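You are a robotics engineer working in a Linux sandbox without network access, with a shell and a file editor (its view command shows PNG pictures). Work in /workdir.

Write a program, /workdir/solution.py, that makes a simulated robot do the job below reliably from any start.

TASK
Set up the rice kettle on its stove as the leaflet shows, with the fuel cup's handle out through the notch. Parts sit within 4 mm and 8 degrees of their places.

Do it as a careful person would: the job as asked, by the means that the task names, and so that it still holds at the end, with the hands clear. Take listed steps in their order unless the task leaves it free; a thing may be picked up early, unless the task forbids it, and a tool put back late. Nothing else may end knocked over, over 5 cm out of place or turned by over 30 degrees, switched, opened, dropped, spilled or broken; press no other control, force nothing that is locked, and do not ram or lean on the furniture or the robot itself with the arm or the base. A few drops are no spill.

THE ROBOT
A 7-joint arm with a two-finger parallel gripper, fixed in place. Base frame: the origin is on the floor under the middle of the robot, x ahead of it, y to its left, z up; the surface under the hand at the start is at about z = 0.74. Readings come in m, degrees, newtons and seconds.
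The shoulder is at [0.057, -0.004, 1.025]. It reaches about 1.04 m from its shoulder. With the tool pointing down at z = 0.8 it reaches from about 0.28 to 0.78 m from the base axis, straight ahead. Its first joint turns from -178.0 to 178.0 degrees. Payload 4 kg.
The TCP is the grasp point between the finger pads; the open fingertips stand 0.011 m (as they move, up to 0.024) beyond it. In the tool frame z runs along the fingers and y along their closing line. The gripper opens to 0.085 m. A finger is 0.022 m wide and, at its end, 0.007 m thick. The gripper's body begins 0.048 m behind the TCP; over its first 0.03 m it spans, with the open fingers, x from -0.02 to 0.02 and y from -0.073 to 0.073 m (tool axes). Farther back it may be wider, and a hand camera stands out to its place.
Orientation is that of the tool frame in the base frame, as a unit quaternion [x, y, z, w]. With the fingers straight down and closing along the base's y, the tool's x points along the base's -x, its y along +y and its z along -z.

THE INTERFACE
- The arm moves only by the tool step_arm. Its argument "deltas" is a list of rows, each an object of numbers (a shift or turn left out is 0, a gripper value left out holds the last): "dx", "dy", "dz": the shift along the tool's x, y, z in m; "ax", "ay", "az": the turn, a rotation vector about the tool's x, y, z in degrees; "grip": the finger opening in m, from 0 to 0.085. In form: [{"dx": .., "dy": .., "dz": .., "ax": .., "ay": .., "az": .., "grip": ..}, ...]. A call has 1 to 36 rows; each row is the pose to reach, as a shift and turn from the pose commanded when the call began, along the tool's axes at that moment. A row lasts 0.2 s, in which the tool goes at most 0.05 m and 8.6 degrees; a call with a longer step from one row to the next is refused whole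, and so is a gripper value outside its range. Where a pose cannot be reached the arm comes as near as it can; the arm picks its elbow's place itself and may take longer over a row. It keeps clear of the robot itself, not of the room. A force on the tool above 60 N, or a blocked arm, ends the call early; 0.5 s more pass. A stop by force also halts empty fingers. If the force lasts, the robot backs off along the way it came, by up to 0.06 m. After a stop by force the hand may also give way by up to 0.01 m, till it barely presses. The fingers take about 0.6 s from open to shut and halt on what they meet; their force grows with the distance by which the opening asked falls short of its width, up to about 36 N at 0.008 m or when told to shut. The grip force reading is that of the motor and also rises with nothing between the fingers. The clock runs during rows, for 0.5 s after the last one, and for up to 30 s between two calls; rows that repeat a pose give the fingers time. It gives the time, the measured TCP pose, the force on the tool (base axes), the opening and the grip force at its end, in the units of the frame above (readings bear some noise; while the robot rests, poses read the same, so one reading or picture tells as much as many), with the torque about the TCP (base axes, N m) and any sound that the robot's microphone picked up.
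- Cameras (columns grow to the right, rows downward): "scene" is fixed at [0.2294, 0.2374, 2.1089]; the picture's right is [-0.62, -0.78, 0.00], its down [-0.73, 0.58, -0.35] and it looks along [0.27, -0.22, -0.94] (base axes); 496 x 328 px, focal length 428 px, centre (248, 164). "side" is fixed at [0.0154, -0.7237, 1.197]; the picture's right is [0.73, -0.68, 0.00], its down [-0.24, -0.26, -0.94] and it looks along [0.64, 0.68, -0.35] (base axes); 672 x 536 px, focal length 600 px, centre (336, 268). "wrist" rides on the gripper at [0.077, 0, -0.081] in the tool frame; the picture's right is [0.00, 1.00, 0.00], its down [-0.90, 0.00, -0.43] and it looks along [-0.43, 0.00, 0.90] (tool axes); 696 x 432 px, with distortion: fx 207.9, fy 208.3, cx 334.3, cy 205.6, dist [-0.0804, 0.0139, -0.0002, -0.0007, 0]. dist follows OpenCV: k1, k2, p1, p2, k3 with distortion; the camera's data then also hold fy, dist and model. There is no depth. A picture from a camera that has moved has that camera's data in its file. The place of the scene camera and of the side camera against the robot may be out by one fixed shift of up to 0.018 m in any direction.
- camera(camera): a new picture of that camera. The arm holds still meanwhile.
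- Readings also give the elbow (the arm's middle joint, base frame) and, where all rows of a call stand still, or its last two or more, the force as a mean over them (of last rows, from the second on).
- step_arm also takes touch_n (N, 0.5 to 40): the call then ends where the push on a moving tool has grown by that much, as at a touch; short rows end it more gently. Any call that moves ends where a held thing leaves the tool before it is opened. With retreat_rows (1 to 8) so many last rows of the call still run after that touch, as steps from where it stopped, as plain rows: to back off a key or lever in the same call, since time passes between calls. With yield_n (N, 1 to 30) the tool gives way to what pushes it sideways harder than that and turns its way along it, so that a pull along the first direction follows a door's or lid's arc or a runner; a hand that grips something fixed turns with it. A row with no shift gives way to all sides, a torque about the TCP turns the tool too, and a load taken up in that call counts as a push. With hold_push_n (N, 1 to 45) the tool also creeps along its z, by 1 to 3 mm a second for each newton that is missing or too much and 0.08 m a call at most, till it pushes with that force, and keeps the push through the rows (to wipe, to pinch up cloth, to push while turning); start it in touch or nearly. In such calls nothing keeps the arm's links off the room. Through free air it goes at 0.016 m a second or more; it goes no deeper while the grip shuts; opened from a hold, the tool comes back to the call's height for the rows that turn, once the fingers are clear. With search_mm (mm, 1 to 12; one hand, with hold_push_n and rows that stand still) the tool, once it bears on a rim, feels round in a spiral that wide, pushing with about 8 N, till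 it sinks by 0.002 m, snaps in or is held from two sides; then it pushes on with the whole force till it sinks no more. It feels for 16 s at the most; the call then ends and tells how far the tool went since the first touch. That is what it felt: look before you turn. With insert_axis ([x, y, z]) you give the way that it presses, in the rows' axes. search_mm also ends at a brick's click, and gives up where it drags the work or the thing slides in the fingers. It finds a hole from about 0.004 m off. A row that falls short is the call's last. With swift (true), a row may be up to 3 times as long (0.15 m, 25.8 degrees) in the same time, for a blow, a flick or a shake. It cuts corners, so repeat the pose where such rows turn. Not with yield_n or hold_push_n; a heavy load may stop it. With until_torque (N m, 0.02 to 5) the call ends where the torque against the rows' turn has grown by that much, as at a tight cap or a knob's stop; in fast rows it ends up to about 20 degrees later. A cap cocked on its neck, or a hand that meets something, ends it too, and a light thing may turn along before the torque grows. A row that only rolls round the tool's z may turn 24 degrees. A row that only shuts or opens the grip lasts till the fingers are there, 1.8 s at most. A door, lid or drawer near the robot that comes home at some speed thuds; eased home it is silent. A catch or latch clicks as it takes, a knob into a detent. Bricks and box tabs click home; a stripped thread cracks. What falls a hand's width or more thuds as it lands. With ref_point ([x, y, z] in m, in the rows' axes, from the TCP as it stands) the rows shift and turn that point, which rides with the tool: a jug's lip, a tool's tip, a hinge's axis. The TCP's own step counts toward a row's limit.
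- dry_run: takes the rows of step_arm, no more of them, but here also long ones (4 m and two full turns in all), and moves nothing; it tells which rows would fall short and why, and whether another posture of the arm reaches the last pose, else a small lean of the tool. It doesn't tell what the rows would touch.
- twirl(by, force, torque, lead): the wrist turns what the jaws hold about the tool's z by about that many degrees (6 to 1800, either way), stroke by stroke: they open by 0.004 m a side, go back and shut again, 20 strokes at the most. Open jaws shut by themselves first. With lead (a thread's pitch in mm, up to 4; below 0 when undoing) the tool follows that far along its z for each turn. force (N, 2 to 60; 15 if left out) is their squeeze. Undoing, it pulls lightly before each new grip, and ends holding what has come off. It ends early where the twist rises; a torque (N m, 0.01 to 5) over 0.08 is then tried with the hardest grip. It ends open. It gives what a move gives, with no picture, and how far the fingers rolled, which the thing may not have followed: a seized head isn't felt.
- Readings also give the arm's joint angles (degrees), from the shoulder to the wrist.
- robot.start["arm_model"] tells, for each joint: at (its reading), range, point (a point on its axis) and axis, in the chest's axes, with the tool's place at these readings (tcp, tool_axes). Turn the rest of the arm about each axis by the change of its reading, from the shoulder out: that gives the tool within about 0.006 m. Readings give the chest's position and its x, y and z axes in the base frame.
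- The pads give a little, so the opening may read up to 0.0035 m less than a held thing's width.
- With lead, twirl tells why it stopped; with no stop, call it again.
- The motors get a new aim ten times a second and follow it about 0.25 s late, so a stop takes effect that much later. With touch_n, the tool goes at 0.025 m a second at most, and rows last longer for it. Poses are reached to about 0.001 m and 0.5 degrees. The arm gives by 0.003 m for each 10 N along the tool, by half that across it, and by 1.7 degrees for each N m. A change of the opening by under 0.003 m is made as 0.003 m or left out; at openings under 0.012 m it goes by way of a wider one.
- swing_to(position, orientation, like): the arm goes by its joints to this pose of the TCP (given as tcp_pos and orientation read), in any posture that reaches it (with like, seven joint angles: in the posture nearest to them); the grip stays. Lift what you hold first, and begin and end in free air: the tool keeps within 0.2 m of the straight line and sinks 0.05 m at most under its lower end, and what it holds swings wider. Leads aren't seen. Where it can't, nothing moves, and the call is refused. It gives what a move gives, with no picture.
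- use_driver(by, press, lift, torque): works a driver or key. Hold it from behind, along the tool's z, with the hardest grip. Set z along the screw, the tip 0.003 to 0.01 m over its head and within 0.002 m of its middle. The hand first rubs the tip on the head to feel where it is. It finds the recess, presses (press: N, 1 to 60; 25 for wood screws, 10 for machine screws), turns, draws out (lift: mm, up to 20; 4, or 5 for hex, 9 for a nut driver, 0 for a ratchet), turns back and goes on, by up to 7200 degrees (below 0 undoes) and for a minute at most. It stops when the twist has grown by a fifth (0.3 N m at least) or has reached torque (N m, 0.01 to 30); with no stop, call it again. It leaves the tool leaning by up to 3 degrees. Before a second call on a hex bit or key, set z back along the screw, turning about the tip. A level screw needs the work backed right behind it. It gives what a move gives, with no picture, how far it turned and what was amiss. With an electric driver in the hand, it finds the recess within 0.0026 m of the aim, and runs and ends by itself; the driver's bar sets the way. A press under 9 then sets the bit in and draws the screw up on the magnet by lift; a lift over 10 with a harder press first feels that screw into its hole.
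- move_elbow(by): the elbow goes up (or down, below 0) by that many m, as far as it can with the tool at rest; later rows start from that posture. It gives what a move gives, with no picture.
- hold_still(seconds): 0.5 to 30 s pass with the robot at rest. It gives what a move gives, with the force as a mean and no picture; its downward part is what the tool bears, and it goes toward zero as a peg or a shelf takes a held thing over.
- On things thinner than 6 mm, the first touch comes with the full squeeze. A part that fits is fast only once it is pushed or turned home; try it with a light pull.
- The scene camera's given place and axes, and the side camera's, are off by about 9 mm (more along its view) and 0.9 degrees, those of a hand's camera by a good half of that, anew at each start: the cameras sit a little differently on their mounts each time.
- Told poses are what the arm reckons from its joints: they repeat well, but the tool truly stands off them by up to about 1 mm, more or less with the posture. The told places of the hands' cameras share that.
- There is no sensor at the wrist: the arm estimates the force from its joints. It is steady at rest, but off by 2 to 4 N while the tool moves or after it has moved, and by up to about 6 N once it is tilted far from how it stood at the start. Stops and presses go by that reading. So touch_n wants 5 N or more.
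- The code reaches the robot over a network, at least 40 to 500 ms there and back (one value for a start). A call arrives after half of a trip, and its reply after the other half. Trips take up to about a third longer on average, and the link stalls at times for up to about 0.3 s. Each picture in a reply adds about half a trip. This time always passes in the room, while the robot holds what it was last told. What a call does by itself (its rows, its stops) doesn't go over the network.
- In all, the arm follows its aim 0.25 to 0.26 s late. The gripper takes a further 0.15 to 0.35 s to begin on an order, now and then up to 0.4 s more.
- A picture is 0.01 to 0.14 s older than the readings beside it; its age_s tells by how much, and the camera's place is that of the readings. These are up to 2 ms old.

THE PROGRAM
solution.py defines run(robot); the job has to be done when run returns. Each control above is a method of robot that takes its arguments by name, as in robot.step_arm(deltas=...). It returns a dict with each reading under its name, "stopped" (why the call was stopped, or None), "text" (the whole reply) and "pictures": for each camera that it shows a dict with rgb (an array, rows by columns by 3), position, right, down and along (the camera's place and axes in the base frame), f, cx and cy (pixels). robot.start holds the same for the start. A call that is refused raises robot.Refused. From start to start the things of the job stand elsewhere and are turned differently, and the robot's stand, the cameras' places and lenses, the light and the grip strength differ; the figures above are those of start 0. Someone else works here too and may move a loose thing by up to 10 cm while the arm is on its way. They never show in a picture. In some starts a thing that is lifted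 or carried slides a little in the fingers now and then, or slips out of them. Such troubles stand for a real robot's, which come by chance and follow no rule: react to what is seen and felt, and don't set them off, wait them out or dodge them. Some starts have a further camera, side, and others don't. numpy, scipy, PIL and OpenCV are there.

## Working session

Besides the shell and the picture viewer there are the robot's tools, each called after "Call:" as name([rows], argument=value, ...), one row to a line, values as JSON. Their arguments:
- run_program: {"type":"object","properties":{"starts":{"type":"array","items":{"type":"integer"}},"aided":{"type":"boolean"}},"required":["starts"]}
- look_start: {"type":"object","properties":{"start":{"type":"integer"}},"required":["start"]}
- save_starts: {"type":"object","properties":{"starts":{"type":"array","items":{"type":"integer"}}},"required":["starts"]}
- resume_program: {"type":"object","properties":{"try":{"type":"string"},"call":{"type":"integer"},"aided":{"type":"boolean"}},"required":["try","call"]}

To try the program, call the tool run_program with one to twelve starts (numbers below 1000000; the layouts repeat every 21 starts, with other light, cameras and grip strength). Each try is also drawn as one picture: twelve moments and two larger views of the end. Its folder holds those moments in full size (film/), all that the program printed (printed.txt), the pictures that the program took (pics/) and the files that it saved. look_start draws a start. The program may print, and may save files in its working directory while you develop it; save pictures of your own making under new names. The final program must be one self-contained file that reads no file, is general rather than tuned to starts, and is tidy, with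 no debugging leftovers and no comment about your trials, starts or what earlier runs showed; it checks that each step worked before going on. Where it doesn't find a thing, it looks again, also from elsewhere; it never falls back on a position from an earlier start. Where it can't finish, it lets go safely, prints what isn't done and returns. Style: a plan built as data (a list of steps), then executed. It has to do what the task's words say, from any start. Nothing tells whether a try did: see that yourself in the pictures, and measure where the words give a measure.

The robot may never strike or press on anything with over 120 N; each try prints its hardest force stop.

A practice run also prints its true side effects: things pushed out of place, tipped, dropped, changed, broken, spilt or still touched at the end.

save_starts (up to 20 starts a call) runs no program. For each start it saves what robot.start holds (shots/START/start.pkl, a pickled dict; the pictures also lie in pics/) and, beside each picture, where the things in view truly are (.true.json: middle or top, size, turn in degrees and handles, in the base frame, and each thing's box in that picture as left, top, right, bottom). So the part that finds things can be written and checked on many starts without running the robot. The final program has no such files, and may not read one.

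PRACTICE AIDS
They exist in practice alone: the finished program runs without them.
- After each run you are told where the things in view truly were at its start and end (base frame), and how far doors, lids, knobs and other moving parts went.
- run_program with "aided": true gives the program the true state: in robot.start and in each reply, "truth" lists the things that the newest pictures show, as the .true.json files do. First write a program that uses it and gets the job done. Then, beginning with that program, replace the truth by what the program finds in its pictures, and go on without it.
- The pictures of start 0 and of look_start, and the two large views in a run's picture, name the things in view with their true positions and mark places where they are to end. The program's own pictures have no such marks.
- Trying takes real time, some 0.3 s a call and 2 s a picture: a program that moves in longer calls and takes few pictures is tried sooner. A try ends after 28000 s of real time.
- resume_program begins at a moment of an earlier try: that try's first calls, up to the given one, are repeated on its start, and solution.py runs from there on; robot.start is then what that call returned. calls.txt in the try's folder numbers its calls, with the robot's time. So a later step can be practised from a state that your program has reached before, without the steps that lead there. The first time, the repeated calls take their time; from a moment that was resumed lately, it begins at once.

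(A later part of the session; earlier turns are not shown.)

View /workdir/my/o.png

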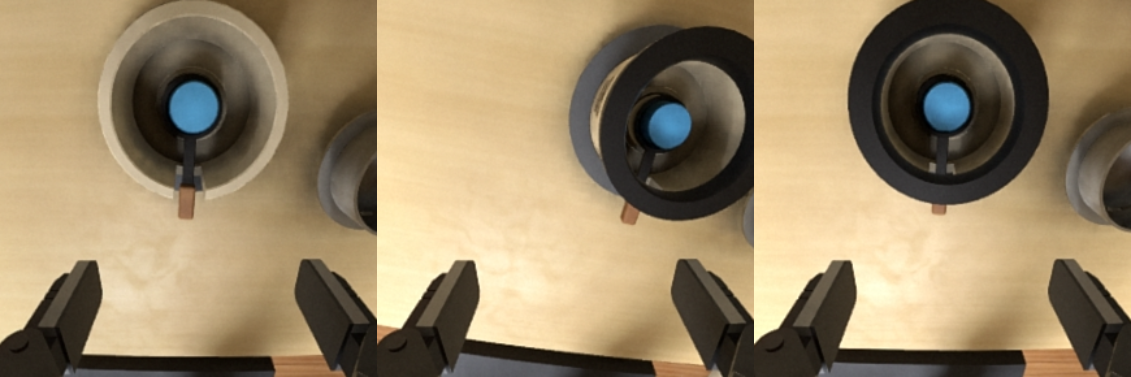

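Call:
run_program(starts=[5023,5024,5025,5026,5027,5028,5029,5030,5031])

```text
start 5023: the program ran to its end; ended at 444 s after 233 calls; force stops 0; side effects: none; picture: runs/061_start5023/film.png
truly, at the start (base frame, m): round stove slab middle [0.734, 0.004, 0.749], turned -101.0 degrees; clay stove middle [0.427, 0.035, 0.78], turned -83.0 degrees; iron fuel cup middle [0.447, 0.269, 0.753], turned -130.0 degrees; blue fuel block middle [0.678, -0.174, 0.755], turned 105.0 degrees; iron stove ring middle [0.697, 0.237, 0.749], turned 153.0 degrees; flanged rice kettle middle [0.521, -0.168, 0.776], turned 80.0 degrees; steamer insert middle [0.71, -0.317, 0.755], turned 89.0 degrees; wooden kettle lid middle [0.831, -0.3, 0.761], turned -104.0 degrees
truly, at the end (base frame, m): round stove slab middle [0.734, 0.004, 0.749], turned -101.0 degrees; clay stove middle [0.735, 0.004, 0.792], turned -90.0 degrees; iron fuel cup middle [0.7, 0.003, 0.773], turned -90.0 degrees; blue fuel block middle [0.734, 0.003, 0.783], turned 119.0 degrees; iron stove ring middle [0.735, 0.004, 0.833], turned 129.0 degrees; flanged rice kettle middle [0.734, 0.004, 0.848], turned 93.0 degrees; steamer insert middle [0.735, 0.004, 0.861], turned 119.0 degrees; wooden kettle lid middle [0.734, 0.005, 0.899], turned -90.0 degrees; leaflet middle [1.0, 0.082, 0.873], turned -90.0 degrees
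Setback: the fingers did not close on the fuel cup.
The rice kettle is set up.

start 5024: the program ran to its end; ended at 532 s after 241 calls; force stops 0; side effects: none; picture: runs/061_start5024/film.png
truly, at the start (base frame, m): round stove slab middle [0.524, -0.016, 0.749], turned 74.0 degrees; clay stove middle [0.445, 0.179, 0.78], turned 167.0 degrees; iron fuel cup middle [0.577, 0.361, 0.753], turned 5.0 degrees; blue fuel block middle [0.341, -0.069, 0.755], turned 171.0 degrees; iron stove ring middle [0.643, 0.176, 0.749], turned -172.0 degrees; flanged rice kettle middle [0.616, -0.198, 0.776], turned -91.0 degrees; steamer insert middle [0.634, -0.395, 0.755], turned 99.0 degrees; wooden kettle lid middle [0.746, -0.048, 0.761], turned -46.0 degrees
truly, at the end (base frame, m): round stove slab middle [0.524, -0.017, 0.749], turned 74.0 degrees; clay stove middle [0.525, -0.016, 0.792], turned -89.0 degrees; iron fuel cup middle [0.49, -0.017, 0.773], turned -88.0 degrees; blue fuel block middle [0.525, -0.017, 0.783], turned -174.0 degrees; iron stove ring middle [0.524, -0.016, 0.833], turned 173.0 degrees; flanged rice kettle middle [0.525, -0.017, 0.848], turned -77.0 degrees; steamer insert middle [0.525, -0.016, 0.861], turned 141.0 degrees; wooden kettle lid middle [0.524, -0.016, 0.899], turned -89.0 degrees
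Setback: the ring slipped out of the fingers.
Setback: the steamer slipped out of the fingers.
The rice kettle is set up.

start 5025: the program ran to its end; ended at 402 s after 213 calls; force stops 0; side effects: none; picture: runs/061_start5025/film.png
truly, at the start (base frame, m): round stove slab middle [0.579, 0.0, 0.749], turned -90.0 degrees; clay stove middle [0.442, 0.183, 0.78], turned -164.0 degrees; iron fuel cup middle [0.508, 0.359, 0.753], turned 9.0 degrees; blue fuel block middle [0.596, -0.338, 0.755], turned -162.0 degrees; iron stove ring middle [0.732, 0.263, 0.749], turned 4.0 degrees; flanged rice kettle middle [0.392, -0.209, 0.776], turned -5.0 degrees; steamer insert middle [0.718, -0.325, 0.755], turned 121.0 degrees; wooden kettle lid middle [0.682, -0.164, 0.761], turned -70.0 degrees; leaflet middle [0.922, -0.058, 0.873], turned -93.0 degrees
truly, at the end (base frame, m): round stove slab middle [0.579, 0.0, 0.749], turned -90.0 degrees; clay stove middle [0.579, 0.0, 0.792], turned -93.0 degrees; iron fuel cup middle [0.544, 0.002, 0.773], turned -93.0 degrees; blue fuel block middle [0.579, 0.0, 0.783], turned -136.0 degrees; iron stove ring middle [0.579, 0.0, 0.833], turned -20.0 degrees; flanged rice kettle middle [0.579, 0.0, 0.848], turned 22.0 degrees; steamer insert middle [0.578, 0.0, 0.861], turned 148.0 degrees; wooden kettle lid middle [0.58, 0.0, 0.899], turned -94.0 degrees
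The rice kettle is set up.

start 5026: the program ran to its end; ended at 485 s after 260 calls; force stops 0; side effects: none; picture: runs/061_start5026/film.png
truly, at the start (base frame, m): round stove slab middle [0.64, 0.088, 0.749], turned 106.0 degrees; clay stove middle [0.393, 0.155, 0.78], turned 120.0 degrees; iron fuel cup middle [0.571, 0.385, 0.753], turned -46.0 degrees; blue fuel block middle [0.582, -0.192, 0.755], turned 43.0 degrees; iron stove ring middle [0.737, 0.369, 0.749], turned -80.0 degrees; flanged rice kettle middle [0.604, -0.087, 0.776], turned -177.0 degrees; steamer insert middle [0.533, -0.364, 0.755], turned 153.0 degrees; wooden kettle lid middle [0.754, -0.09, 0.761], turned -108.0 degrees
truly, at the end (base frame, m): round stove slab middle [0.64, 0.088, 0.749], turned 106.0 degrees; clay stove middle [0.64, 0.089, 0.792], turned -91.0 degrees; iron fuel cup middle [0.605, 0.088, 0.773], turned -91.0 degrees; blue fuel block middle [0.641, 0.089, 0.783], turned 72.0 degrees; iron stove ring middle [0.64, 0.088, 0.833], turned -110.0 degrees; flanged rice kettle middle [0.64, 0.088, 0.848], turned -168.0 degrees; steamer insert middle [0.64, 0.088, 0.861], turned -165.0 degrees; wooden kettle lid middle [0.64, 0.088, 0.899], turned -91.0 degrees; leaflet middle [0.941, 0.115, 0.873], turned -90.0 degrees
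Setback: the ring slipped out of the fingers.
Setback: the ring slipped out of the fingers.
The rice kettle is set up.

start 5027: the program ran to its end; ended at 502 s after 260 calls; force stops 0; side effects: none; picture: runs/061_start5027/film.png
truly, at the start (base frame, m): round stove slab middle [0.678, 0.099, 0.749], turned -171.0 degrees; clay stove middle [0.45, 0.315, 0.78], turned 85.0 degrees; iron fuel cup middle [0.671, 0.45, 0.753], turned 73.0 degrees; blue fuel block middle [0.737, -0.216, 0.755], turned 62.0 degrees; iron stove ring middle [0.677, 0.29, 0.749], turned -65.0 degrees; flanged rice kettle middle [0.486, -0.207, 0.776], turned -170.0 degrees; steamer insert middle [0.415, -0.023, 0.755], turned 70.0 degrees; wooden kettle lid middle [0.63, -0.117, 0.761], turned 96.0 degrees
truly, at the end (base frame, m): round stove slab middle [0.678, 0.099, 0.749], turned -171.0 degrees; clay stove middle [0.678, 0.098, 0.792], turned -91.0 degrees; iron fuel cup middle [0.642, 0.099, 0.773], turned -91.0 degrees; blue fuel block middle [0.678, 0.098, 0.783], turned 91.0 degrees; iron stove ring middle [0.678, 0.098, 0.833], turned -84.0 degrees; flanged rice kettle middle [0.678, 0.099, 0.848], turned -129.0 degrees; steamer insert middle [0.679, 0.099, 0.861], turned 85.0 degrees; wooden kettle lid middle [0.678, 0.098, 0.899], turned 89.0 degrees; leaflet middle [0.946, 0.072, 0.873], turned -91.0 degrees
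Setback: the fuel cup slipped out of the fingers.
Setback: the fingers met something on the way to the fuel cup.
The rice kettle is set up.

start 5028: the program ran to its end; ended at 405 s after 230 calls; force stops 0; side effects: none; picture: runs/061_start5028/film.png
truly, at the start (base frame, m): round stove slab middle [0.498, -0.043, 0.749], turned -12.0 degrees; clay stove middle [0.454, 0.133, 0.78], turned 90.0 degrees; iron fuel cup middle [0.541, 0.32, 0.753], turned 128.0 degrees; blue fuel block middle [0.589, -0.404, 0.755], turned 30.0 degrees; iron stove ring middle [0.761, 0.203, 0.749], turned -52.0 degrees; flanged rice kettle middle [0.405, -0.247, 0.776], turned 69.0 degrees; steamer insert middle [0.688, -0.025, 0.755], turned 30.0 degrees; wooden kettle lid middle [0.727, -0.405, 0.761], turned 67.0 degrees
truly, at the end (base frame, m): round stove slab middle [0.498, -0.043, 0.749], turned -12.0 degrees; clay stove middle [0.498, -0.044, 0.792], turned -87.0 degrees; iron fuel cup middle [0.464, -0.044, 0.773], turned -88.0 degrees; blue fuel block middle [0.499, -0.043, 0.783], turned 61.0 degrees; iron stove ring middle [0.498, -0.045, 0.833], turned -68.0 degrees; flanged rice kettle middle [0.498, -0.043, 0.848], turned 100.0 degrees; steamer insert middle [0.498, -0.043, 0.861], turned 32.0 degrees; wooden kettle lid middle [0.498, -0.043, 0.899], turned 92.0 degrees
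The rice kettle is set up.

start 5029: the program ran to its end; ended at 538 s after 282 calls; force stops 0; side effects: none; picture: runs/061_start5029/film.png
truly, at the start (base frame, m): round stove slab middle [0.539, -0.018, 0.749], turned -111.0 degrees; clay stove middle [0.503, 0.179, 0.78], turned 113.0 degrees; iron fuel cup middle [0.552, 0.373, 0.753], turned 116.0 degrees; blue fuel block middle [0.698, -0.462, 0.755], turned -167.0 degrees; iron stove ring middle [0.751, 0.064, 0.749], turned -176.0 degrees; flanged rice kettle middle [0.544, -0.215, 0.776], turned 84.0 degrees; steamer insert middle [0.611, -0.348, 0.755], turned 92.0 degrees; wooden kettle lid middle [0.789, -0.302, 0.761], turned 33.0 degrees
truly, at the end (base frame, m): round stove slab middle [0.539, -0.018, 0.749], turned -111.0 degrees; clay stove middle [0.539, -0.018, 0.792], turned -91.0 degrees; iron fuel cup middle [0.504, -0.017, 0.773], turned -90.0 degrees; blue fuel block middle [0.54, -0.018, 0.783], turned -124.0 degrees; iron stove ring middle [0.539, -0.018, 0.833], turned 176.0 degrees; flanged rice kettle middle [0.539, -0.017, 0.848], turned 103.0 degrees; steamer insert middle [0.54, -0.017, 0.861], turned 119.0 degrees; wooden kettle lid middle [0.539, -0.017, 0.899], turned 89.0 degrees
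Setback: the fingers did not close on the fuel cup.
The rice kettle is set up.

start 5030: the program ran to its end; ended at 500 s after 246 calls; force stops 0; side effects: none; picture: runs/061_start5030/film.png
truly, at the start (base frame, m): round stove slab middle [0.517, -0.038, 0.749], turned 91.0 degrees; clay stove middle [0.342, 0.029, 0.78], turned 27.0 degrees; iron fuel cup middle [0.737, 0.211, 0.753], turned 150.0 degrees; blue fuel block middle [0.78, -0.325, 0.755], turned -105.0 degrees; iron stove ring middle [0.742, 0.062, 0.749], turned -96.0 degrees; flanged rice kettle middle [0.471, -0.258, 0.776], turned 65.0 degrees; steamer insert middle [0.585, -0.469, 0.755], turned -45.0 degrees; wooden kettle lid middle [0.737, -0.222, 0.761], turned -98.0 degrees
truly, at the end (base frame, m): round stove slab middle [0.517, -0.038, 0.749], turned 91.0 degrees; clay stove middle [0.517, -0.039, 0.792], turned -87.0 degrees; iron fuel cup middle [0.483, -0.039, 0.773], turned -88.0 degrees; blue fuel block middle [0.518, -0.038, 0.783], turned -73.0 degrees; iron stove ring middle [0.517, -0.039, 0.833], turned -108.0 degrees; flanged rice kettle middle [0.518, -0.038, 0.848], turned 98.0 degrees; steamer insert middle [0.518, -0.038, 0.861], turned -15.0 degrees; wooden kettle lid middle [0.518, -0.038, 0.899], turned -87.0 degrees
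The rice kettle is set up.

start 5031: the program ran to its end; ended at 469 s after 236 calls; force stops 0; side effects: none; picture: runs/061_start5031/film.png
truly, at the start (base frame, m): round stove slab middle [0.633, 0.166, 0.749], turned 10.0 degrees; clay stove middle [0.54, 0.362, 0.78], turned 103.0 degrees; iron fuel cup middle [0.435, 0.586, 0.753], turned 175.0 degrees; blue fuel block middle [0.426, -0.216, 0.755], turned 107.0 degrees; iron stove ring middle [0.715, 0.441, 0.749], turned 119.0 degrees; flanged rice kettle middle [0.572, -0.035, 0.776], turned 128.0 degrees; steamer insert middle [0.649, -0.246, 0.755], turned -19.0 degrees; wooden kettle lid middle [0.758, -0.043, 0.761], turned -121.0 degrees
truly, at the end (base frame, m): round stove slab middle [0.633, 0.166, 0.749], turned 10.0 degrees; clay stove middle [0.632, 0.166, 0.792], turned -87.0 degrees; iron fuel cup middle [0.598, 0.164, 0.773], turned -87.0 degrees; blue fuel block middle [0.633, 0.167, 0.783], turned 155.0 degrees; iron stove ring middle [0.632, 0.165, 0.833], turned 106.0 degrees; flanged rice kettle middle [0.633, 0.167, 0.848], turned 147.0 degrees; steamer insert middle [0.633, 0.166, 0.861], turned 14.0 degrees; wooden kettle lid middle [0.632, 0.167, 0.899], turned -87.0 degrees; leaflet middle [0.949, 0.148, 0.873], turned -88.0 degrees
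The rice kettle is set up.
```

```bash
cd /workdir; md5sum solution.py runs/06[01]_*/solution.py | awk '{print $1}' | sort | uniq -c; echo; cat runs/06[01]_*/printed.txt | sort | uniq -c; echo; for k in 'slipped out' 'did not close' 'has been moved' 'met something'; do echo "$k: $(grep -l "$k" runs/06[01]_*/printed.txt | wc -l) tries"; done
```

```text
     22 28b2847c5894ad387dc052a80a87a462

      3 Setback: the fingers did not close on the fuel cup.
      1 Setback: the fingers met something on the way to the fuel cup.
      1 Setback: the fuel block or a part near it has been moved.
      2 Setback: the fuel block slipped out of the fingers.
      1 Setback: the fuel cup or a part near it has been moved.
      1 Setback: the fuel cup slipped out of the fingers.
      1 Setback: the lid slipped out of the fingers.
      4 Setback: the ring slipped out of the fingers.
      4 Setback: the steamer slipped out of the fingers.
     21 The rice kettle is set up.

slipped out: 8 tries
did not close: 3 tries
has been moved: 2 tries
met something: 1 tries
```

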